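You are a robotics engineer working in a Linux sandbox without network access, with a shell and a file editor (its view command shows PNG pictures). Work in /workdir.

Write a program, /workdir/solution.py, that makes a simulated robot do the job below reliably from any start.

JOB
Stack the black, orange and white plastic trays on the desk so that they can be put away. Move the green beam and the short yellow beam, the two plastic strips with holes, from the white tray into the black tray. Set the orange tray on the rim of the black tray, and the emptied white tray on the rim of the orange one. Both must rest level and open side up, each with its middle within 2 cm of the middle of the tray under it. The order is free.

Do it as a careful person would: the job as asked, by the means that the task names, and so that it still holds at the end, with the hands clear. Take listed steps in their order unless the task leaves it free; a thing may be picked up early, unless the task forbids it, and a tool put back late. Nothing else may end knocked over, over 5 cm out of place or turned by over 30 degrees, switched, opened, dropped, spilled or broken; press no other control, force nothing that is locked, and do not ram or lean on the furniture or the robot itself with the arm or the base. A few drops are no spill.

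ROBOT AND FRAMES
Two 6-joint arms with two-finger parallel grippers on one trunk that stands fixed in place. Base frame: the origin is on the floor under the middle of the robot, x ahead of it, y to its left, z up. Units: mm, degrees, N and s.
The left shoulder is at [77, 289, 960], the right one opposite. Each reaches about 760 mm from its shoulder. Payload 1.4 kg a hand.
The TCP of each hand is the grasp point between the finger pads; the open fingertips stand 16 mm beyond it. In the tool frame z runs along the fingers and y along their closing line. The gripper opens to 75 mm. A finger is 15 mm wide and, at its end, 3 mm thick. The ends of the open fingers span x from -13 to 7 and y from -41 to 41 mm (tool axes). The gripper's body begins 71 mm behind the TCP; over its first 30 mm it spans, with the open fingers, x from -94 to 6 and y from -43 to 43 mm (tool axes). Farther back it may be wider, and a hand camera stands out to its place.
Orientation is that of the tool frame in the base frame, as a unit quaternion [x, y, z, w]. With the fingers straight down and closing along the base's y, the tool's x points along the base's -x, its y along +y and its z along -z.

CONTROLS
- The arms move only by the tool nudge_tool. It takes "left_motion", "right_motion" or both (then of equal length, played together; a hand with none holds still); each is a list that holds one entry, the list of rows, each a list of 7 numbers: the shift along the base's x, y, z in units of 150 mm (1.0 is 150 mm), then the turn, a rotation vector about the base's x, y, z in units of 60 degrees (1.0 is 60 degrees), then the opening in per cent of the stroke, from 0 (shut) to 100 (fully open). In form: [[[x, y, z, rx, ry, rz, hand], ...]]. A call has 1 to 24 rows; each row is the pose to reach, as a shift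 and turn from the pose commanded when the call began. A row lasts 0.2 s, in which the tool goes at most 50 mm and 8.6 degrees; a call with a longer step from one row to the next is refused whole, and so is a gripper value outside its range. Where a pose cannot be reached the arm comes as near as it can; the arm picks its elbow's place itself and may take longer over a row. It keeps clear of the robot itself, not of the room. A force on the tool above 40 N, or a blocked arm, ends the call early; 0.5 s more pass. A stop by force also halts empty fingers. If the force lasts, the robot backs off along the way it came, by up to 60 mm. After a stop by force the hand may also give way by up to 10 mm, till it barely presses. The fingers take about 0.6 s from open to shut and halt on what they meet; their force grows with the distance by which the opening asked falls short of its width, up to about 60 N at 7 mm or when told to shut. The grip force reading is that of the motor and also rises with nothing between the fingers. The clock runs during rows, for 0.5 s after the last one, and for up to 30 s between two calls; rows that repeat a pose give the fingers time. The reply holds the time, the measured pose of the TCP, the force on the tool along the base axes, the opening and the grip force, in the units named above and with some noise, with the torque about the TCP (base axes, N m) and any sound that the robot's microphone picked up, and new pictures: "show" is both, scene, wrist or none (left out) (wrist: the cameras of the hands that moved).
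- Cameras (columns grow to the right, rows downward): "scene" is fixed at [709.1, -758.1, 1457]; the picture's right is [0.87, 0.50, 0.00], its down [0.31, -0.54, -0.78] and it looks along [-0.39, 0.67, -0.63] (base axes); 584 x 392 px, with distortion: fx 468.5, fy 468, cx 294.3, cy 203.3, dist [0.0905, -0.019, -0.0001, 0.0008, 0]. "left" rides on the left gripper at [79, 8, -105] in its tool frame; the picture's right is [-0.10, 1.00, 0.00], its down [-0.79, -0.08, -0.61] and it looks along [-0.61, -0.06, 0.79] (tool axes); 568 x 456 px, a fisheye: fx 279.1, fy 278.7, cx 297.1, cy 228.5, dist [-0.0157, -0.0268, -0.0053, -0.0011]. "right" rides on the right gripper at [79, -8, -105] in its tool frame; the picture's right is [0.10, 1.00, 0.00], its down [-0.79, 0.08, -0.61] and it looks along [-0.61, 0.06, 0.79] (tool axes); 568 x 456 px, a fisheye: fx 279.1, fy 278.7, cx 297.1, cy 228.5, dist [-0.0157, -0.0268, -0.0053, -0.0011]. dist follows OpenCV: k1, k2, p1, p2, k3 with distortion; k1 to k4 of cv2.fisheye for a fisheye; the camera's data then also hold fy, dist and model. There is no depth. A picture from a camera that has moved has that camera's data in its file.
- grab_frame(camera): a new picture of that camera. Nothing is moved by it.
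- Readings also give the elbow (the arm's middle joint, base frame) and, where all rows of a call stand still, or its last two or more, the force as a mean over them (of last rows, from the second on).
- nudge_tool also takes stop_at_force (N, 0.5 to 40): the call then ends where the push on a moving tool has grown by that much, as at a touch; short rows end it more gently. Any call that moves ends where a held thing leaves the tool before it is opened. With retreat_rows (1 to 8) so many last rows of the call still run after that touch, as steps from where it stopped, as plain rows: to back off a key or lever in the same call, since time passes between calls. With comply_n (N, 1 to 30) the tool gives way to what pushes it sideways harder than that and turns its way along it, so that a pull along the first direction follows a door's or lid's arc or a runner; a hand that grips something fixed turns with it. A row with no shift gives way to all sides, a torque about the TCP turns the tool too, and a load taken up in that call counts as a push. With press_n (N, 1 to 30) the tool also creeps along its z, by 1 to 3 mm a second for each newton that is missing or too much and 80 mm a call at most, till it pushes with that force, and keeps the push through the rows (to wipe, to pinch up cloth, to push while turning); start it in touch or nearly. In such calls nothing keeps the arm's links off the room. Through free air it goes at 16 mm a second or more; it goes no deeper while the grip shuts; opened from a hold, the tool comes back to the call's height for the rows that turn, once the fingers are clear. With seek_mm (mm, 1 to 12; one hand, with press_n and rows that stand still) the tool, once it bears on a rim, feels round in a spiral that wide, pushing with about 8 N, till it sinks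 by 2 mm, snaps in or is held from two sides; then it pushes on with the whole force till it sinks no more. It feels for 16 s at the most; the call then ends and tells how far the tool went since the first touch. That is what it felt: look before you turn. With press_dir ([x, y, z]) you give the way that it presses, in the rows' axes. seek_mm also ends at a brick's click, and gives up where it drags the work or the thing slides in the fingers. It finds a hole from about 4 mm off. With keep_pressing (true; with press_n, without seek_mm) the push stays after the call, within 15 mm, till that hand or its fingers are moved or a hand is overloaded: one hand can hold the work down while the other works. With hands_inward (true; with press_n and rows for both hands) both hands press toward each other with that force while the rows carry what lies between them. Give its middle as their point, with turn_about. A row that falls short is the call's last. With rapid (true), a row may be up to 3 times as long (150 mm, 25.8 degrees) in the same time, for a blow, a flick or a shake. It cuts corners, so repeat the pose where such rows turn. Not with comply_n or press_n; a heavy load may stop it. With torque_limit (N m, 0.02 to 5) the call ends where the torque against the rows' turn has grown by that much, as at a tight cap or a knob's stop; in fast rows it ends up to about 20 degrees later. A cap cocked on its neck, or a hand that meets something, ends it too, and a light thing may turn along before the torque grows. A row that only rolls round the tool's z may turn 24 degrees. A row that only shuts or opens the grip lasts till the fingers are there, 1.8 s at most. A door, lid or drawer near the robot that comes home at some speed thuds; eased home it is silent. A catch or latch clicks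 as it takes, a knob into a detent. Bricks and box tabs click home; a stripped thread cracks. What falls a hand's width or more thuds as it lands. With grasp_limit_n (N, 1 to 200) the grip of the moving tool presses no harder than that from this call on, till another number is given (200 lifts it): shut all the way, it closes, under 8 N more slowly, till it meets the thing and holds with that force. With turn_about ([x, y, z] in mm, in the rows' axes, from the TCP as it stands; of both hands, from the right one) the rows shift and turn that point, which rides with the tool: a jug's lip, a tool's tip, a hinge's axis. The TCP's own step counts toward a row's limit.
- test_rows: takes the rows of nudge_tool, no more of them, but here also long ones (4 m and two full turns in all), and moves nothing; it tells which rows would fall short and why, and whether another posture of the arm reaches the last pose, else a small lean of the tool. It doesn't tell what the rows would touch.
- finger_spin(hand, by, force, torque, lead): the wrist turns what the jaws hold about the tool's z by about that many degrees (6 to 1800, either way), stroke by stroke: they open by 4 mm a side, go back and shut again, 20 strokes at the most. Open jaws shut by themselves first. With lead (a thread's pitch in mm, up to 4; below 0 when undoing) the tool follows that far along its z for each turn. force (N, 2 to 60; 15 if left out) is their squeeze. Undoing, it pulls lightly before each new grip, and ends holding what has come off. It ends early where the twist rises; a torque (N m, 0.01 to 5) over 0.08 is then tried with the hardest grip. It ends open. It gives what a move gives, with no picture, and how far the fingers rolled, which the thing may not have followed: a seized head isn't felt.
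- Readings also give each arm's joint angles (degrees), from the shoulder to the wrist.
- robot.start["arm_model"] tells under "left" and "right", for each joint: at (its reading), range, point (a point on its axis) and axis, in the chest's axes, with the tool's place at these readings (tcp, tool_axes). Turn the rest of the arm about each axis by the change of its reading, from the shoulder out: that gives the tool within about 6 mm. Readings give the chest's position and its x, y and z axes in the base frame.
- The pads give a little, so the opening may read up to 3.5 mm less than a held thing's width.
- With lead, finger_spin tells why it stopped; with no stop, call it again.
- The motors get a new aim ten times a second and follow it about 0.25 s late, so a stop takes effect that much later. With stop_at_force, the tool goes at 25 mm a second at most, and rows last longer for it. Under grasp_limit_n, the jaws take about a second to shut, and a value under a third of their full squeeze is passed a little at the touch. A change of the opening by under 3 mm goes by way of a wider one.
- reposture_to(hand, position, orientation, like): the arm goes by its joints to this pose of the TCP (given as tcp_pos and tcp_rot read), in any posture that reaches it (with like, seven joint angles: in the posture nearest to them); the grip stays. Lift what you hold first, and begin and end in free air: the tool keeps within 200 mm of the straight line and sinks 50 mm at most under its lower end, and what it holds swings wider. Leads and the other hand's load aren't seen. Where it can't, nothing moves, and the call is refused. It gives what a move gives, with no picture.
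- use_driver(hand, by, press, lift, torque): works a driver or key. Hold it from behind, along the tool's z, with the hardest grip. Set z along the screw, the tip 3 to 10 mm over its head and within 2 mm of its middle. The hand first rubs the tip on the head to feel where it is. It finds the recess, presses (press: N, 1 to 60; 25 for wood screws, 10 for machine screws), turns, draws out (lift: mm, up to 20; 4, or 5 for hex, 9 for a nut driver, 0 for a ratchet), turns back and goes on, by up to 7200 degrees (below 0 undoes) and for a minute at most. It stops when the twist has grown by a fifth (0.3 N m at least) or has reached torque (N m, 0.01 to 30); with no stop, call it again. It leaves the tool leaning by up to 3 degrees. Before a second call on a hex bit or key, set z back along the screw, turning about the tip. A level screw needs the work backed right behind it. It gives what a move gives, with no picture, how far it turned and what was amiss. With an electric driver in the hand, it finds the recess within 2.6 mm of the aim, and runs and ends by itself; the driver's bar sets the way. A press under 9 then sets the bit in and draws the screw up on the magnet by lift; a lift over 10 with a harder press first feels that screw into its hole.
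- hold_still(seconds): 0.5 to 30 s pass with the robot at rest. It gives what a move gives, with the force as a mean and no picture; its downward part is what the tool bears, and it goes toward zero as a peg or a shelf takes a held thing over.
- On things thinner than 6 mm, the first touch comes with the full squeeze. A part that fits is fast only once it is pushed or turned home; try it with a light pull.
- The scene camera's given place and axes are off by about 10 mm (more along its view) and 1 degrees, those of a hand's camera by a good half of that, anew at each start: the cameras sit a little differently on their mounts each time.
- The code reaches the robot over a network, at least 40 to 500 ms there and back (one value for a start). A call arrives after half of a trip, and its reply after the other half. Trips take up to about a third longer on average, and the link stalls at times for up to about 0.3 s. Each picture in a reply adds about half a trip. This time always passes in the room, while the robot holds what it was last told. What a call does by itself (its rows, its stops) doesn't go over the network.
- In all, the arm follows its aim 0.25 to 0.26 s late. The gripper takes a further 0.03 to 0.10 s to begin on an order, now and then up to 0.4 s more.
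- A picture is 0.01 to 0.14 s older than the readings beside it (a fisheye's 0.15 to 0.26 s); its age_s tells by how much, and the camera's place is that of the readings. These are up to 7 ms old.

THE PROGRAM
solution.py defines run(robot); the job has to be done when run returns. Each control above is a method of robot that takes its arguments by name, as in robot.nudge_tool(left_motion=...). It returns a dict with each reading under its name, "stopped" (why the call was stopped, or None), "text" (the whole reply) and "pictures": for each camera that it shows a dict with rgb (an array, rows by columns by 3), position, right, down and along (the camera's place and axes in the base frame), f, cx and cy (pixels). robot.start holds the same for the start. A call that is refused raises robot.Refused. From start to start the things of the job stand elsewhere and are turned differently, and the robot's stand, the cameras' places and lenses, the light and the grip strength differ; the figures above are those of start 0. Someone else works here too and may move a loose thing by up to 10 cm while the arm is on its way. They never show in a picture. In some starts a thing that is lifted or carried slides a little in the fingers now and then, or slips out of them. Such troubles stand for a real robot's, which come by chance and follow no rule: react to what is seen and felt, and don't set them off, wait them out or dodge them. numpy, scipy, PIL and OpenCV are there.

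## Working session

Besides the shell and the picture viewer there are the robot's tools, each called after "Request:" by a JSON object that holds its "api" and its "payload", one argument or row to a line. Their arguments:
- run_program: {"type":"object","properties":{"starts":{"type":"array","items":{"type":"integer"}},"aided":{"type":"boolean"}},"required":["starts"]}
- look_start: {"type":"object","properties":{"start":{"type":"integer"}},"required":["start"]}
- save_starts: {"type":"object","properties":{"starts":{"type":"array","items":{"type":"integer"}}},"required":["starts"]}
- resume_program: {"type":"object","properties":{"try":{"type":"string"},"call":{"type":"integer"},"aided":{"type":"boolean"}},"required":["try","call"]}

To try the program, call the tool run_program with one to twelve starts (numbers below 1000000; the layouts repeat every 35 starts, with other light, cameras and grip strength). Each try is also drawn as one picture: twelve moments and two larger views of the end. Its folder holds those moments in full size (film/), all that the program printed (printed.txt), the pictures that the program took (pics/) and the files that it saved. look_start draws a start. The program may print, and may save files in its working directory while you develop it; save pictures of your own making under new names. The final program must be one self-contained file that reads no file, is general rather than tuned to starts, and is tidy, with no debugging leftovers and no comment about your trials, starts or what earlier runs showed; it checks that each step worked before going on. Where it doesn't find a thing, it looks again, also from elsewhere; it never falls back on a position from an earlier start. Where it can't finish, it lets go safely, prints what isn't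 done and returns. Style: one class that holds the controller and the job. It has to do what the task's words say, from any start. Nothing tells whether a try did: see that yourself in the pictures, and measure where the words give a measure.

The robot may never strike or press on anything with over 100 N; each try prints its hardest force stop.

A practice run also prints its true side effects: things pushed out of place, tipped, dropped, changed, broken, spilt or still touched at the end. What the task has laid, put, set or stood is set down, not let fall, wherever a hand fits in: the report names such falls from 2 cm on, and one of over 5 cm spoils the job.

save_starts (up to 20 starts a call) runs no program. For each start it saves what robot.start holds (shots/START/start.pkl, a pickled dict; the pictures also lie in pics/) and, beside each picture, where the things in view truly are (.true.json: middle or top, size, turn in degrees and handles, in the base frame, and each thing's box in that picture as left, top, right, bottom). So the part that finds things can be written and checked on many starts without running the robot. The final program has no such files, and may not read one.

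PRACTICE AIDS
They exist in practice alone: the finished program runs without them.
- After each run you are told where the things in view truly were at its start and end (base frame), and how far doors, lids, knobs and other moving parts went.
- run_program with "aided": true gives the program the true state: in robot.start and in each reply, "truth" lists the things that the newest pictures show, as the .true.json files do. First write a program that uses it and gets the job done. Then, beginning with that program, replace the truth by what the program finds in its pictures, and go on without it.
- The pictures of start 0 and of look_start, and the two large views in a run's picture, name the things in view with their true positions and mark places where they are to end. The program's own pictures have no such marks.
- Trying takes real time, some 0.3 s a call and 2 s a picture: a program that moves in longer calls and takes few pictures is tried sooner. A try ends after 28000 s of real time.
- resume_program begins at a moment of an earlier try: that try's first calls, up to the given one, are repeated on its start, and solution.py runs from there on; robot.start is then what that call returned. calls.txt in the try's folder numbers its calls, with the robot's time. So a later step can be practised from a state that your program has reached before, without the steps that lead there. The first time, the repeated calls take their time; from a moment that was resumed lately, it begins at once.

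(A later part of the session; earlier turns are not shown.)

```bash
cd /workdir && cat build.sh && cat src/a_head.py src/b_vision.py
```

```text
#!/bin/bash
cd /workdir
cat src/a_head.py src/b_vision.py src/c_arm.py src/d0_class.py src/d_plan.py src/e_job.py > solution.py
[ "$1" = final ] || cat dev/tail.py >> solution.py
python3 -m py_compile solution.py && wc -l solution.py
"""Move two beams into the black tray and stack the orange and the white tray on it.

Lengths are in mm and angles in degrees. A pose is a 4 x 4 matrix in the robot's base frame.
"""
import itertools
from types import SimpleNamespace

import cv2
import numpy as np
from scipy.spatial.transform import Rotation

DESK = 740.0                                  # height of the desk top
TRAY_HALF = np.array([95.0, 65.0])            # a tray's pose is that of the middle of its underside
TRAY_HEIGHT, TRAY_CORNER, TRAY_WALL, TRAY_FLOOR = 40.0, 12.0, 2.5, 4.0
BEAM_LENGTH = {"green": 109.0, "yellow": 49.0}
BEAM_WIDTH = 10.0
STROKE = 75.0                                 # the gripper's widest opening
BALL_RADIUS = 26.0
TRAY_GRIP_HEIGHT = 27.0                       # of the TCP over a held tray's underside
TRAY_OPENING, BEAM_OPENING, BEAM_RELEASE = 36.0, 32.0, 22.0
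CARRY_CLEARANCE = 18.0                        # of a carried thing over the rims
BEAM_GOAL_RANGE = np.array([75.0, 45.0, 180.0, 15.0, 10.0])
DESK_AREA = np.array([[330.0, 780.0], [-480.0, 580.0]])   # x and y within which things are sought
GOOD_FIT = {"white": 0.62, "orange": 0.52, "black": 0.52}
FAIR_FIT = {"white": 0.5, "orange": 0.4, "black": 0.4}
HANDS = ("left", "right")
OTHER = {"left": "right", "right": "left"}
JOINT_LAG = np.array([[-0.2, -0.8, -0.65, -0.38, -0.3, -0.35], [0.2, 0.8, 0.25, 0.38, 0.3, 0.35]])
X, Y, Z = np.eye(3)
FLIP = np.diag([-1.0, 1.0, -1.0, 1.0])


# ---------------------------------------------------------------- geometry

def turn(vector):
    """Rotation matrices for rotation vectors in degrees."""
    vector = np.asarray(vector, float)
    return Rotation.from_rotvec(vector.reshape(-1, 3), degrees=True).as_matrix().reshape(vector.shape + (3,))


def turn_of(rotation):
    """Rotation vectors in degrees for rotation matrices."""
    return Rotation.from_matrix(rotation.reshape(-1, 3, 3)).as_rotvec(degrees=True).reshape(rotation.shape[:-1])


def pose(position, rotation=np.eye(3)):
    position = np.asarray(position, float)
    result = np.zeros(np.broadcast_shapes(position.shape[:-1], rotation.shape[:-2]) + (4, 4))
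    result[..., :3, :3], result[..., :3, 3], result[..., 3, 3] = rotation, position, 1.0
    return result


def level_pose(position, yaw):
    return pose(position, turn(np.multiply.outer(yaw, Z)))


def place(frame, points):
    """Points given in a frame (or in each of many frames), in the base frame."""
    return np.asarray(points, float) @ np.swapaxes(frame[..., :3, :3], -1, -2) + frame[..., None, :3, 3]


def moved(frame, step):
    """A frame after a step: a shift (3 numbers) and a turn about its own origin (3 numbers)."""
    return pose(frame[..., :3, 3] + step[..., :3], turn(step[..., 3:]) @ frame[..., :3, :3])


def step_between(start, end):
    rotation = end[..., :3, :3] @ np.swapaxes(start[..., :3, :3], -1, -2)
    return np.concatenate([end[..., :3, 3] - start[..., :3, 3], turn_of(rotation)], -1)


def yaw_of(frame):
    return np.degrees(np.arctan2(frame[..., 1, 0], frame[..., 0, 0]))


def tilt_of(frame):
    return np.degrees(np.arccos(np.clip(frame[..., 2, 2], -1, 1)))


def norm(vector):
    return np.linalg.norm(vector, axis=-1)


def unit(vector):
    return vector / (norm(vector)[..., None] + 1e-9)


def grid(*axes):
    return np.stack(np.meshgrid(*axes, indexing="ij"), -1).reshape(-1, len(axes)).astype(float)


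def tray_outline(count):
    """Evenly spaced points round a tray, seen from above, and their outward normals."""
    angles = np.radians(grid(range(0, 360, 90), np.linspace(0, 90, 7)))
    normals = np.c_[np.cos(angles.sum(1)), np.sin(angles.sum(1))]
    corners = np.sign(np.c_[np.cos(angles[:, 0] + 0.7), np.sin(angles[:, 0] + 0.7)]) * (TRAY_HALF - TRAY_CORNER)
    ring = np.c_[corners + TRAY_CORNER * normals, normals]
    ring = np.vstack([ring, ring[:1]])
    length = np.r_[0, np.cumsum(norm(np.diff(ring[:, :2], axis=0)))]
    at = (np.arange(count) + 0.5) / count * length[-1]
    ring = np.stack([np.interp(at, length, column) for column in ring.T], 1)
    return np.c_[ring[:, :2], np.zeros(count)], unit(np.c_[ring[:, 2:], np.zeros(count)])


def tray_shell(count=48):
    ring = tray_outline(count)[0]
    return np.vstack([ring, ring + TRAY_HEIGHT * Z])


def hand_parts(opening):
    """The corners of both fingers and of the gripper's body in the tool frame."""
    finger = np.array([[7, 0, 16], [7, 2.5, 16], [-5, 0, 16], [-15, 0, 6], [7, 7.5, -12], [7, 23, -46],
                       [7, 25, -62], [7, 0, -62], [-55, 0, -62], [-55, 25, -62]]) + opening / 2 * Y
    return [finger, finger * [1, -1, 1], grid([7, -94], [-45, 0, 45], [-66, -100])]


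# ---------------------------------------------------------------- pictures

def make_view(picture):
    """A picture with its camera, its colour masks and the maps in which edges are sought."""
    rgb = cv2.GaussianBlur(np.asarray(picture["rgb"], np.float32), (0, 0), 0.7)
    red, green, blue = np.moveaxis(rgb, -1, 0)
    peak = rgb.max(-1)
    bright = peak / np.percentile(peak, 82)
    vivid = (peak - rgb.min(-1)) / (peak + 15)
    light = np.log(rgb.mean(-1) + 10)
    warm = (red - blue) / (red + blue + 25)
    axes = np.array([picture["right"], picture["down"], picture["along"]], float).T
    view = SimpleNamespace(
        camera=pose(picture["position"], Rotation.from_matrix(axes).as_matrix()),
        focal=np.array([picture["f"], picture.get("fy", picture["f"])]),
        centre=np.array([picture["cx"], picture["cy"]]),
        dist=np.r_[picture.get("dist", []), np.zeros(5)],
        fisheye=picture.get("model") == "fisheye",
        rgb=rgb, light=light,
        edges={"white": (light - 1.2 * warm) / 0.035, "orange": warm / 0.06, "black": -light / 0.11},
        colours={"white": (bright > 0.5) & (vivid < 0.3),
                 "orange": (warm > 0.33) & (green < 0.68 * red),
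                 "black": (bright < 0.6) & (vivid < 0.4),
                 "yellow": (warm > 0.36) & (green > 0.66 * red) & (green < 1.05 * red),
                 "green": (green > 1.3 * red + 4) & (green > 1.12 * blue + 2)},
        hidden=np.zeros(peak.shape, np.uint8))
    if view.fisheye:
        view.hidden[:] = 1
        cv2.circle(view.hidden, tuple(int(c) for c in view.centre), int(view.focal[0]), 0, -1)
    view.hidden[:3], view.hidden[-3:], view.hidden[:, :3], view.hidden[:, -3:] = 1, 1, 1, 1
    return view


def project(view, points):
    local = (points - view.camera[:3, 3]) @ view.camera[:3, :3]
    k, radius = view.dist, np.hypot(local[..., 0], local[..., 1]) + 1e-9
    angle = np.minimum(np.arctan2(radius, local[..., 2]), 1.45 if view.fisheye else 0.95)
    if view.fisheye:
        square = angle * angle
        spread = angle * (1 + square * (k[0] + square * (k[1] + square * (k[2] + square * k[3]))))
    else:
        square = np.tan(angle) ** 2
        spread = np.tan(angle) * (1 + square * (k[0] + square * (k[1] + square * k[4])))
    return local[..., :2] * (spread / radius)[..., None] * view.focal + view.centre


def rays(view, pixels):
    """The directions in which the camera sees these pixels."""
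    angles = np.linspace(0, 1.2 if view.fisheye else 0.9, 200)
    probes = place(view.camera, np.c_[np.sin(angles), 0 * angles, np.cos(angles)])
    spreads = (project(view, probes)[:, 0] - view.centre[0]) / view.focal[0]
    offset = (pixels - view.centre) / view.focal
    angle = np.interp(norm(offset), spreads, angles)[..., None]
    return np.concatenate([unit(offset) * np.sin(angle), np.cos(angle)], -1) @ view.camera[:3, :3].T


def sample(image, pixels, outside=0.0):
    flat = pixels.reshape(-1, 2).astype(np.float32)
    padded = np.zeros((-(-len(flat) // 1024) * 1024, 2), np.float32)
    padded[:len(flat)] = flat
    values = cv2.remap(image.astype(np.float32, copy=False), padded.reshape(-1, 1024, 2), None,
                       cv2.INTER_LINEAR, borderMode=cv2.BORDER_CONSTANT, borderValue=outside)
    return values.ravel()[:len(flat)].reshape(pixels.shape[:-1])


def cover(view, points, margin):
    """Mask of the part of the picture that a convex body covers, widened by some pixels."""
    mask = np.zeros_like(view.hidden)
    hull = cv2.convexHull(np.int32(np.round(project(view, points))))
    cv2.fillConvexPoly(mask, hull, 1)
    if margin:
        cv2.polylines(mask, [hull], True, 1, 2 * margin)
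    return mask


def mount_error(looks):
    """How far a hand's camera sits from its stated place (tool frame), from the fingers' outline.

    Each look is a view, the tool's pose and the opening."""
    lines = [([7, 2.4, 15], [7, 7.2, -12], 10), ([7, 8.4, -14], [7, 22.2, -46], 10), ([7, 0.7, 16], [7, 1.7, 16], 3),
             ([-14.4, 0, 6], [-6, 0, 15], 4), ([-37.6, 0, -30], [-17, 0, 2], 8)]
    outline = np.vstack([np.linspace(a, b, n) for a, b, n in lines])
    along = np.vstack([np.tile(unit(np.subtract(b, a)), (n, 1)) for a, b, n in lines])
    view, tool, _ = looks[0]
    axes = tool[:3, :3].T @ view.camera[:3, :3]
    best = np.zeros(3)
    for steps, blur in ((grid(*[np.arange(-13.5, 14, 1.5)] * 2, np.arange(-30, 31, 2)), 1.6),
                        (grid(*[np.arange(-1.5, 1.6, 0.25)] * 2, np.arange(-3, 3.1, 0.5)), 0.5)):
        errors, score = best + steps @ axes.T, 0.0
        for (view, tool, opening), side in itertools.product(looks, (1, -1)):
            points = place(tool, (outline + opening / 2 * Y) * [1, side, 1])
            tangent = project(view, points + (along * [1, side, 1]) @ tool[:3, :3].T) - project(view, points)
            outward = side * unit(tangent)[:, ::-1] * [1, -1]
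            pixels = project(view, points - (errors @ tool[:3, :3].T)[:, None])
            light = cv2.GaussianBlur(np.log(view.rgb.max(-1) + 10), (0, 0), blur)
            rise = sample(light, pixels + outward) - sample(light, pixels - outward)
            rise = np.maximum(rise, -0.5 * rise)
            score = score + (rise / (rise + 0.25)).mean(1)
        best = errors[np.argmax(score)]
    return best


def tray_edges(view, colour, frames, count, reach):
    """For trays at these poses: points of the silhouette and of the rim's inner edge, how a shift of each
    shows in the picture, whether it is in view, and the strength of the picture's edges across it."""
    ring, normals = tray_outline(count)
    eye = np.einsum("kij,ki->kj", frames[:, :3, :3], view.camera[:3, 3] - frames[:, :3, 3])
    facing = eye @ normals.T > (ring * normals).sum(1)
    silhouette = ring + ~facing[..., None] * TRAY_HEIGHT * Z
    rim = np.broadcast_to(ring - TRAY_WALL * normals + TRAY_HEIGHT * Z, silhouette.shape)
    points = place(frames, np.concatenate([silhouette, rim], 1))
    tangents = np.vstack([np.cross(Z, normals), np.cross(normals, Z)]) @ np.swapaxes(frames[:, :3, :3], 1, 2)
    across = unit(np.cross(tangents, points - view.camera[:3, 3]))
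    pixels = project(view, points)
    shift = project(view, points + across) - pixels
    line = pixels[:, :, None] + np.arange(-reach - 2, reach + 3)[:, None] * unit(shift)[:, :, None]
    profile = np.concatenate([sample(view.edges[colour], line[:, :count]),
                              sample(view.light, line[:, count:]) / 0.05], 1)
    rise = (profile[..., 3:-1] - profile[..., 1:-3]) / 2
    rise = rise - 0.5 * (profile[..., 4:] - profile[..., :-4]) / 4
    if colour == "white":
        rise[:, :count][facing] = np.maximum(rise[:, :count][facing], -0.7 * rise[:, :count][facing])
    rise = np.maximum(2 * rise, 0)
    weight = np.concatenate([np.ones(facing.shape), np.where(facing, 0.8, 0.3)], 1)
    seen = sample(view.hidden, pixels, 1.0) < 0.5
    return points, across * norm(shift)[..., None], weight, seen, rise / (1 + rise)


def tray_score(view, colour, frames, count, reach):
    """How well trays at these poses match the picture (0 to 1), and the share of their edges in view."""
    _, _, weight, seen, strength = tray_edges(view, colour, frames, count, reach)
    falloff = 1 - 0.5 * (np.arange(-reach, reach + 1) / (reach + 1)) ** 2
    match = (strength * falloff).max(-1)
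    in_view = (weight * seen).sum(1)
    score = ((weight * seen * match).sum(1) + 0.3 * (weight * ~seen).sum(1) * 0.5) / (in_view + 0.5 * (weight * ~seen).sum(1))
    return score * np.clip(colour_share(view, colour, frames) / 0.75, 0, 1), in_view / weight.sum(1)


def colour_share(view, colour, frames):
    """The share of a tray's visible area that has its colour."""
    pixels = project(view, place(frames, grid([-80, -40, 0, 40, 80], [-50, 0, 50], [0.3 * TRAY_HEIGHT, 0.9 * TRAY_HEIGHT])))
    seen = sample(view.hidden, pixels, 1.0) < 0.5
    return ((sample(view.colours[colour], pixels) * seen).sum(1) + 0.4) / (seen.sum(1) + 1)


def refine_trays(view, colour, frames, anchors, stiffness, reaches):
    """Slide trays onto the picture's edges, each held to its anchor by a 6 x 6 stiffness."""
    for reach in reaches:
        points, shows, weight, seen, strength = tray_edges(view, colour, frames, 72, reach + 1)
        inner, before, after = strength[..., 1:-1], strength[..., :-2], strength[..., 2:]
        offsets = np.arange(-reach, reach + 1)
        merit = inner * (inner >= before) * (inner >= after) * (1 - 0.5 * (offsets / (reach + 1)) ** 2)
        best = merit.argmax(-1)[..., None]
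        inner, before, after, merit = (np.take_along_axis(a, best, -1)[..., 0] for a in (inner, before, after, merit))
        gap = offsets[best[..., 0]] + np.clip(0.5 * (after - before) / (2 * inner - before - after + 1e-6), -0.5, 0.5)
        slope = np.concatenate([shows, np.radians(np.cross(points - frames[:, None, :3, 3], shows))], -1)
        pull = step_between(frames, anchors) @ stiffness
        step, scale = np.zeros(pull.shape), max(0.7, 0.3 * reach)
        for width in (2 * scale, scale, scale):
            left = gap - (slope @ step[..., None])[..., 0]
            trust = 0.3 * weight * seen * merit ** 2 / (1 + (left / width) ** 2) / scale ** 2
            weighted = np.swapaxes(slope * trust[..., None], 1, 2)
            firmness = weighted @ slope + stiffness
            step = np.linalg.solve(firmness, weighted @ gap[..., None] + pull[..., None])[..., 0]
        frames = moved(frames, step)
    return frames, firmness


def doubt(frame, shift, height, tilt, yaw, pivot=None, swing=0.0):
    """Covariance of a tray's pose, with what a turn of the camera about a pivot adds to it."""
    covariance = np.diag(np.square([shift, shift, height, tilt, tilt, yaw], dtype=float))
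    if pivot is not None:
        lever = np.c_[np.radians(np.cross(np.eye(3), frame[:3, 3] - pivot)), np.eye(3)]
        covariance += swing ** 2 * lever.T @ lever
    return covariance


def fit_tray(view, colour, seeds, anchor, covariance):
    """The tray that fits the picture best, starting from these poses; None if none has its colour.

    Without an anchor, each seed is its own."""
    seeds = seeds[colour_share(view, colour, seeds) > 0.5]
    if not len(seeds):
        return None
    scale = view.focal[0] / norm(seeds[:, :3, 3] - view.camera[:3, 3]).mean()
    reach = int(np.clip(7 * scale, 3, 8))
    rough = np.concatenate([tray_score(view, colour, seeds[i:i + 3000], 24, reach)[0]
                            for i in range(0, len(seeds), 3000)])
    seeds = seeds[np.argsort(-rough)[:24]]
    stiffness = np.linalg.inv(covariance)
    anchors = seeds if anchor is None else np.broadcast_to(anchor, seeds.shape)
    frames, firmness = refine_trays(view, colour, seeds, anchors, stiffness, (reach + 3, reach, reach, 4, 3, 2, 2, 2))
    score, in_view = tray_score(view, colour, frames, 72, 1)
    stray = step_between(anchors, frames)
    best = np.argmax(score - 0.002 * (stray @ stiffness * stray).sum(1))
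    return SimpleNamespace(pose=frames[best], score=score[best], in_view=in_view[best],
                           spread=np.sqrt(np.diag(np.linalg.inv(firmness[best]))))


def fit_tray_near(view, colour, guess, covariance, count=3000):
    steps = np.random.default_rng(0).multivariate_normal(np.zeros(6), covariance, count)
    return fit_tray(view, colour, moved(guess, steps * np.linspace(0, 1.4, count)[:, None] ** 0.3), guess, covariance)
```

```bash
cd /workdir && cat src/c_arm.py src/d0_class.py
```

```text
# ---------------------------------------------------------------- arms and room to move

def make_arm(start, hand):
    """An arm's measures from its model, and what is learnt about it on the way.

    Its joints here: azimuth, shoulder from upright, elbow from straight, wrist pitch, wrist yaw, roll."""
    model = start["arm_model"][hand]
    real = [i for i, axis in enumerate(model["axis"]) if np.any(axis)]
    point, axis, limits = (np.array(model[key], float)[real] for key in ("point", "axis", "range"))
    point, tcp = point + start["chest position"], np.add(model["tcp"], start["chest position"])
    wrist = point[4] + axis[4] * ((point[5] - point[4]) @ axis[4])
    arm = SimpleNamespace(
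        base=np.r_[point[0, :2], point[1, 2]], shoulder=norm(point[1, :2] - point[0, :2]),
        links=norm(np.diff([*point[1:4], wrist], axis=0)), wrist=np.array(model["tool_axes"]) @ (wrist - tcp))
    joints = joints_for(arm, pose(tcp, np.array(model["tool_axes"]).T))[0]
    arm.limits = limits + (joints - np.array(model["at"])[real])[:, None]
    arm.limits[[0, 2, 4, 5]] = [-100, 100], [8, 150], limits[4] - limits[4].mean(), limits[5]
    return arm


def joints_for(arm, tools):
    """Joint angles for tool poses, and by how many mm the arm could still stretch."""
    wrist = tools[..., :3, :3] @ arm.wrist + tools[..., :3, 3] - arm.base
    azimuth = np.arctan2(wrist[..., 1], wrist[..., 0])
    local = turn(np.multiply.outer(-np.degrees(azimuth), Z)) @ tools[..., :3, :3]
    pitch = np.arctan2(local[..., 0, 2], local[..., 2, 2]) % (2 * np.pi)
    yaw = np.arcsin(np.clip(-local[..., 1, 2], -1, 1))
    roll = np.arctan2(local[..., 1, 0], local[..., 1, 1])
    upper, lower, last = arm.links
    out = norm(wrist[..., :2]) - arm.shoulder - last * np.sin(pitch)
    up = wrist[..., 2] - last * np.cos(pitch)
    span = np.hypot(out, up)
    elbow = np.arccos(np.clip((span ** 2 - upper ** 2 - lower ** 2) / (2 * upper * lower), -1, 0.99))
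    shoulder = np.arctan2(out, up) - np.arctan2(lower * np.sin(elbow), upper + lower * np.cos(elbow))
    joints = np.stack([azimuth, shoulder, elbow, pitch - shoulder - elbow, yaw, roll], -1)
    return np.degrees(joints), upper + lower - span


def arm_chain(arm, joints):
    """The tool's pose for these joint angles, and the places of shoulder, elbow and both wrist joints."""
    rotation = turn(np.multiply.outer(joints[..., 0], Z))
    points = [arm.base + arm.shoulder * rotation[..., 0]]
    for index, length in enumerate(arm.links):
        rotation = rotation @ turn(np.multiply.outer(joints[..., index + 1], Y))
        points.append(points[-1] + length * rotation[..., 2])
    rotation = rotation @ turn(np.multiply.outer(joints[..., 4], X)) @ turn(np.multiply.outer(joints[..., 5], Z))
    return pose(points[-1] - rotation @ arm.wrist, rotation), points


def arm_balls(arm, tools):
    """Balls that enclose the hand and the forearm: middles and radii."""
    hand = np.array([[-5, 0, -5, 25], [-20, 0, -45, 45], [-15, 0, -85, 50], [-65, 0, -85, 50],
                     [75, 0, -110, 25], [-44, 0, -135, 45], [-60, 0, -175, 60]])
    _, (_, elbow, wrist, _) = arm_chain(arm, joints_for(arm, tools)[0])
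    forearm = np.stack([wrist + share * (elbow - wrist) for share in (0, 0.25, 0.5, 0.75, 1)], -2)
    return np.concatenate([place(tools, hand[:, :3]), forearm], -2), np.r_[hand[:, 3], [50] * 5]


def pointing(heading, lean, side=0.0):
    """Tool orientation: fingers down, camera facing the heading, leaning that way and to the side."""
    heading, lean, side = np.broadcast_arrays(heading, lean, side)
    return (turn(np.multiply.outer(heading, Z)) @ turn(np.multiply.outer(-lean, Y))
            @ turn(np.multiply.outer(side, X)) @ np.diag([-1.0, 1.0, -1.0]))


def pointing_angles(tool):
    return Rotation.from_matrix(tool[:3, :3] * [-1, 1, -1]).as_euler("ZYX", degrees=True) * [1, -1, 1]


def raised(frame, height):
    return pose(frame[..., :3, 3] + np.multiply.outer(height, Z), frame[..., :3, :3])


def lack(value, wanted, scale):
    """Cost of a value that falls short of what is wanted."""
    return (np.maximum(wanted - value, 0) / scale) ** 2


def into(frame, points):
    return (points - frame[:3, 3]) @ frame[:3, :3]


def outside_tray(local):
    """Signed distance, seen from above, of points in a tray's frame from its outline."""
    beyond = np.abs(local[..., :2]) - (TRAY_HALF - TRAY_CORNER)
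    return norm(np.maximum(beyond, 0)) + np.minimum(beyond.max(-1), 0) - TRAY_CORNER


def gap_to_walls(tray, points):
    local = into(tray, points)
    aside = np.maximum(np.abs(outside_tray(local) + TRAY_WALL / 2) - TRAY_WALL / 2, 0)
    return np.hypot(aside, np.maximum(local[..., 2] - TRAY_HEIGHT, 0))


def beam_axis(colour, count=7):
    """Points along a beam's axis; its pose is that of the middle of its underside."""
    return np.outer(np.linspace(-0.5, 0.5, count), X * (BEAM_LENGTH[colour] - BEAM_WIDTH)) + BEAM_WIDTH / 2 * Z


def hand_probes(opening):
    """Small balls on the fingers, the gripper's body and the camera: middles and radii."""
    edges = np.vstack([np.linspace(a, b, 7) for a, b in (
        ([7, 0, 16], [7, 0, -62]), ([-5, 0, 16], [-55, 0, -62]), ([7, 2, 16], [7, 23, -50]), ([-5, 2, 16], [-45, 23, -50]))])
    fingers = np.vstack([edges + opening / 2 * Y, (edges + opening / 2 * Y) * [1, -1, 1]])
    others = np.vstack([grid([7, -45, -94], [-45, 0, 45], [-68], [0]), [[79, 0, -108, 22], [40, 0, -115, 12]]])
    return np.vstack([fingers, others[:, :3]]), np.r_[np.zeros(len(fingers)), others[:, 3]]


def cheapest(cost, low, high, count=4000):
    """The numbers between these bounds that cost least, and their cost."""
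    low, high = np.array(low, float), np.array(high, float)
    random = np.random.default_rng(0)
    tries = random.uniform(low, high, (count, len(low)))
    for scale in (0.1, 0.06, 0.03, 0.015):
        best = tries[np.argsort(cost(tries))[:40]]
        near = np.repeat(best, 25, 0)
        tries = np.vstack([best, np.clip(near + random.normal(0, scale, near.shape) * (high - low), low, high)])
    costs = cost(tries)
    return tries[costs.argmin()], costs.min()


PARKED = {"left": pose([330, 350, 930], pointing(0, 10)), "right": pose([330, -350, 930], pointing(0, 10))}


class TrayStacker:
    """Drives both arms, keeps track of the things on the desk and does the job.

    A step that goes wrong raises RuntimeError; the job then looks at the desk anew and tries again."""

    def __init__(self, robot):
        self.robot = robot
        self.trays, self.beams, self.ball = {}, {}, None
        self.scene = pose(np.zeros(3))        # correction of the scene camera's stated pose
        self.arms = {hand: make_arm(robot.start, hand) for hand in HANDS}
        self.read(robot.start)
        for hand, arm in self.arms.items():
            view = make_view(robot.start["pictures"][hand])
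            arm.command, arm.opening, arm.lag = arm.reading, STROKE, JOINT_LAG.copy()
            arm.twist, arm.lift, arm.known = np.eye(3), 0.0, False
            arm.stated_mount = np.linalg.inv(arm.reading) @ view.camera
            arm.finger_looks, arm.mount = [], arm.stated_mount
            arm.load = None
            self.calibrate(hand, view)

    # ------------------------------------------------------------ moving

    def read(self, reply):
        for hand, arm in self.arms.items():
            arm.reading = pose(reply[f"{hand}_tcp_pos"], Rotation.from_quat(reply[f"{hand}_tcp_rot"]).as_matrix())
            arm.width = reply[f"{hand}_grip_width"]

    def tool(self, hand):
        """The hand's true pose: its reading with the error that the camera has shown."""
        arm = self.arms[hand]
        return pose(arm.reading[:3, 3] + arm.lift * Z, arm.reading[:3, :3] @ arm.twist)

    def as_read(self, hand, tools):
        arm = self.arms[hand]
        return pose(tools[..., :3, 3] - arm.lift * Z, tools[..., :3, :3] @ arm.twist.T)

    def play(self, hand, commands):
        """Send commanded poses to an arm, in rows and calls of the allowed length."""
        arm = self.arms[hand]
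        rows, last = [], arm.command
        for command in commands:
            step = step_between(last, command)
            count = int(max(norm(step[:3]) / 45, norm(step[3:]) / 7)) + 1
            rows += [moved(last, step * (i + 1) / count) for i in range(count)]
            last = command
        for part in np.array_split(np.array(rows), -(-len(rows) // 24)):
            steps = step_between(arm.command, part) / [150, 150, 150, 60, 60, 60]
            motion = np.c_[steps, np.full(len(part), 100 * arm.opening / STROKE)].tolist()
            reply = self.robot.nudge_tool(**{f"{hand}_motion": [motion]})
            self.read(reply)
            arm.command = arm.reading if reply["stopped"] else part[-1]
            if reply["stopped"]:
                raise RuntimeError(f"the {hand} arm was stopped: {reply['stopped']}")

    def move(self, hand, *goals, pace=1.0, pivot=np.zeros(3), touching=False):
        """Go through these true poses, a point of the tool in straight lines, leading each joint by its friction."""
        arm = self.arms[hand]
        path = [self.tool(hand)]
        for goal in goals:
            ends = np.array([np.r_[place(tool, [pivot])[0], pointing_angles(tool)] for tool in (path[-1], goal)])
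            change = ends[1] - ends[0]
            count = int(max(norm(change[:3]) / 26, norm(change[3:]) / 5.2) / pace) + 2
            shares = np.arange(1, count + 1) / count
            for at in ends[0] + np.outer(shares - 0.08 * np.sin(2 * np.pi * shares), change):
                rotation = pointing(*at[3:])
                path.append(pose(at[:3] - rotation @ pivot, rotation))
        joints = np.clip(joints_for(arm, self.as_read(hand, np.array(path)))[0], *(arm.limits + [2, -2]).T)
        lead = joints_for(arm, arm.command)[0] - joints[0]
        aims = []
        for before, after in zip(joints, joints[1:]):
            lead = np.clip(lead + 8 * (after - before), *arm.lag)
            aims.append(after + lead)
        self.play(hand, arm_chain(arm, np.array(aims + aims[-1:]))[0])
        if not touching:
            missed = np.clip(joints[-1] - joints_for(arm, arm.reading)[0], -1, 1)
            lag = arm.lag + 0.4 * missed * (lead == arm.lag) + 0.15 * missed
            arm.lag = np.sort(np.clip(lag, JOINT_LAG - 1.2, JOINT_LAG + 1.2), 0)

    def set_opening(self, hand, opening):
        arm = self.arms[hand]
        arm.opening = opening
        self.play(hand, [arm.command] * 2)

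    def travel(self, hand, goal, opening):
        """Take the empty hand to a pose, over the top of everything on the desk."""
        start = self.tool(hand)
        top = max([tray[2, 3] + TRAY_HEIGHT for tray in self.trays.values()] + [DESK + 2 * BALL_RADIUS])
        if start[2, 3] < top + 30:
            self.move(hand, raised(start, top + 40 - start[2, 3]))
        self.arms[hand].opening = opening
        self.make_way(hand, goal)
        if goal[2, 3] < top + 25:
            self.move(hand, raised(goal, top + 40 - goal[2, 3]), goal)
        else:
            self.move(hand, goal)

    def make_way(self, hand, goal):
        """Send the other arm aside if it stands where this one is going."""
        other = OTHER[hand]
        balls = self.swept(hand, [self.tool(hand), goal])
        if self.gap_to(balls, other, self.tool(other)) < 35 and norm(self.tool(other)[:3, 3] - PARKED[other][:3, 3]) > 40:
            self.park(other)

    def park(self, hand):
        self.travel(hand, PARKED[hand], STROKE)

    def swept(self, hand, tools):
        """Balls that enclose an arm on its way through these poses."""
        middles, radii = arm_balls(self.arms[hand], np.array(tools))
        middles = np.concatenate([np.linspace(a, b, 4) for a, b in zip(middles, middles[1:])] + [middles[-1:]])
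        return middles.reshape(-1, 3), np.tile(radii, len(middles))

    def gap_to(self, balls, hand, tools):
        middles, radii = arm_balls(self.arms[hand], tools)
        return (norm(middles[..., None, :] - balls[0]) - radii[:, None] - balls[1]).min((-1, -2))

    # ------------------------------------------------------------ looking

    def calibrate(self, hand, view):
        """Find the camera's true seat on the hand from where it sees the fingers."""
        arm = self.arms[hand]
        arm.finger_looks.append((view, view.camera @ np.linalg.inv(arm.stated_mount), arm.width))
        arm.mount = pose(mount_error(arm.finger_looks)) @ arm.stated_mount
        arm.outlook = SimpleNamespace(**{**vars(view), "camera": arm.mount})
        for part in hand_parts(STROKE):
            arm.outlook.hidden = arm.outlook.hidden | cover(arm.outlook, part, 10)

    def look(self, camera):
        """A new view, with its camera's pose corrected and the robot's hands masked."""
        view = make_view(self.robot.grab_frame(camera=camera)["pictures"][camera])
        view.hand = camera if camera in HANDS else None
        if view.hand:
            arm = self.arms[camera]
            arm.reading = view.camera @ np.linalg.inv(arm.stated_mount)
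            if arm.width > 30 and len(arm.finger_looks) < 3:
                self.calibrate(camera, SimpleNamespace(**vars(view)))
            view.camera = self.tool(camera) @ arm.mount
        else:
            view.camera = self.scene @ view.camera
        for hand, arm in self.arms.items():
            for part in hand_parts(arm.width):
                view.hidden = view.hidden | cover(view, place(self.tool(hand), part), 3 if hand == camera else 6)
        return view

    def behind(self, view, colour):
        """The view with what the trays on top of this one cover masked."""
        masked = SimpleNamespace(**vars(view))
        for other, tray in self.trays.items():
            if other != colour and colour in self.trays and tray[2, 3] > self.trays[colour][2, 3] + 8:
                masked.hidden = masked.hidden | cover(view, place(tray, tray_shell()), 3)
        return masked

    def register(self, view, colour):
        """Find a tray that stands level at a known height, and from it the error of the camera's pose.

        Returns whether it was found."""
        arm, guess = self.arms.get(view.hand), self.trays[colour]
        pivot = self.tool(view.hand)[:3, 3] if arm else guess[:3, 3]
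        swing = 0.7 if not arm else 1.8 if arm.known else 3.5
        masked = self.behind(view, colour)
        fit = None
        for shift, yaw in ((9, 2), (50, 7)):
            wider = fit_tray_near(masked, colour, guess, doubt(guess, shift, 6, 0.1, yaw, pivot, swing))
            if wider and wider.in_view > 0.25 and (not fit or wider.score > fit.score + 0.03):
                fit = wider
            if fit and fit.score > GOOD_FIT[colour]:
                break
        if not fit or fit.score < FAIR_FIT[colour]:
            return False
        rotation = turn(np.degrees(np.cross(fit.pose[:3, 2], Z)))
        if norm(fit.pose[:2, 3] - guess[:2, 3]) < 30:
            left = (yaw_of(guess) - yaw_of(pose(pivot, rotation) @ fit.pose) + 90) % 180 - 90
            rotation = turn(left * (0.4 if not arm or arm.known else 1.0) * Z) @ rotation
        mend = pose(pivot - rotation @ pivot, rotation)
        lift = guess[2, 3] - (mend @ fit.pose)[2, 3]
        mend = raised(mend, lift)
        if arm:
            arm.twist = arm.reading[:3, :3].T @ rotation @ arm.reading[:3, :3] @ arm.twist
            arm.lift, arm.known = arm.lift + lift, True
        else:
            self.scene = mend @ self.scene
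        view.camera = mend @ view.camera
        found = mend @ fit.pose
        self.trays[colour] = level_pose(found[:3, 3], yaw_of(found))
        return True

    def search_desk(self, view, colour):
        """Look for a tray that stands anywhere on the desk; returns the fit."""
        spots = grid(np.arange(*DESK_AREA[0], 12), np.arange(*DESK_AREA[1], 12), [DESK])
        spots = spots[sample(view.colours[colour] & (view.hidden == 0), project(view, spots + 20 * Z)) > 0.5]
        if not len(spots):
            return None
        seeds = level_pose(spots[:, None], np.arange(0, 180, 12.0)).reshape(-1, 4, 4)
        slack = 2.0 if view.hand else 0.7
        return fit_tray(view, colour, seeds, None, doubt(seeds[0], 15, 6, slack, 10))

    def find_beam(self, view, colour):
        """Find a beam that lies in a tray or on the desk; returns whether it was found."""
        length = BEAM_LENGTH[colour]
        mask = np.uint8(view.colours[colour] & (view.hidden == 0))
        count, labels = cv2.connectedComponents(cv2.dilate(mask, np.ones((3, 3), np.uint8)))
        floors = sorted(self.trays.values(), key=lambda tray: -tray[2, 3])
        best = None
        for label in np.nonzero(np.bincount((labels * mask).ravel(), minlength=count)[1:] >= 12)[0] + 1:
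            sights = rays(view, np.argwhere((labels == label) & (mask > 0))[:, ::-1].astype(float))
            if sights[:, 2].max() > -0.1:
                continue
            for tray in floors + [None]:
                floor = DESK if tray is None else tray[2, 3] + TRAY_FLOOR
                eye = view.camera[:3, 3]
                points = eye + sights * ((floor + BEAM_WIDTH / 2 - eye[2]) / sights[:, 2:])
                if tray is None or outside_tray(into(tray, points.mean(0))) < 0:
                    break
            flat = points[:, :2] - points[:, :2].mean(0)
            along = np.r_[np.linalg.eigh(flat.T @ flat)[1][:, 1], 0]
            across = np.cross(Z, along)
            ends, sides = np.percentile(points @ along, [0.5, 99.5]), np.percentile(points @ across, [3, 97])
            parallax = BEAM_WIDTH * 0.8 * abs(sights.mean(0) @ np.c_[along, across]) / -sights[:, 2].mean()
            seen, width = np.r_[np.diff(ends), np.diff(sides)] - parallax
            middle = ends.mean() * along + sides.mean() * across + floor * Z
            if not (0.4 * length < seen < length + 20 and 2 < width < 17 and seen > 1.8 * width
                    and (middle[:2] > DESK_AREA[:, 0]).all() and (middle[:2] < DESK_AREA[:, 1]).all()):
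                continue
            if colour in self.beams and seen < length - 6:
                slack = (length - seen) / 2
                middle += along * np.clip((self.beams[colour][:3, 3] - middle) @ along, -slack, slack)
            misfit = abs(seen - length) / length + abs(width - BEAM_WIDTH) / 20
            if best is None or misfit < best[0]:
                heading = np.degrees(np.arctan2(along[1], along[0]))
                former = yaw_of(self.beams[colour]) if colour in self.beams else 0.0
                best = misfit, level_pose(middle, former + (heading - former + 90) % 180 - 90)
        if best:
            self.beams[colour] = best[1]
        return best is not None

    def viewpoint(self, hand, target, elevation, distance, balls=None, near=None):
        """A pose from which the hand's camera sees a tray whole, past some balls and clear of them."""
        arm = self.arms[hand]
        middle = target[:3, 3] + 20 * Z
        points = place(target, tray_shell(10))
        top = max([tray[2, 3] + TRAY_HEIGHT for tray in self.trays.values()] + [DESK + 2 * BALL_RADIUS])
        radial = yaw_of(pose(np.zeros(3), np.c_[middle - arm.base, Y, Z]))
        near = self.tool(hand) if near is None else near

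        def poses(numbers):
            bearing, steep, away, aside, lean = numbers.T
            eye = middle - away[:, None] * (turn(np.outer(bearing, Z)) @ turn(np.outer(steep, Y)))[..., 0]
            rotation = pointing(bearing + aside, lean)
            return pose(eye - rotation @ arm.mount[:3, 3], rotation)

        def cost(numbers):
            tools = poses(numbers)
            pixels = project(arm.outlook, place(np.linalg.inv(tools), points))
            total = 25 * sample(arm.outlook.hidden, pixels, 1.0).mean(1)
            total += lack(-norm(pixels - arm.outlook.centre).max(1), -200, 50)
            total += ((numbers[:, 1] - elevation) / 12) ** 2 + ((numbers[:, 2] - distance) / 60) ** 2
            total += self.strain(hand, tools) + lack(tools[:, 2, 3], top + 45, 8)
            total += (np.abs(yaw_of(tools @ FLIP) - yaw_of(near @ FLIP)) / 120) ** 2
            if balls is not None:
                total += lack(self.gap_to(balls, hand, tools), 60, 12)
                eyes = place(tools, [arm.mount[:3, 3]])
                sights, offsets = points - eyes, balls[0][-12:] - eyes
                depth = np.clip(offsets @ np.swapaxes(unit(sights), 1, 2), 0, norm(sights)[:, None])
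                miss = norm(offsets[:, :, None] - depth[..., None] * unit(sights)[:, None])
                total += 8 * (miss < 0.8 * balls[1][-12:, None]).any(1).mean(1)
            return total

        numbers, _ = cheapest(cost, [radial - 100, 22, 190, -35, 0], [radial + 100, 80, 480, 35, 50], 1500)
        return poses(numbers[None])[0]
```

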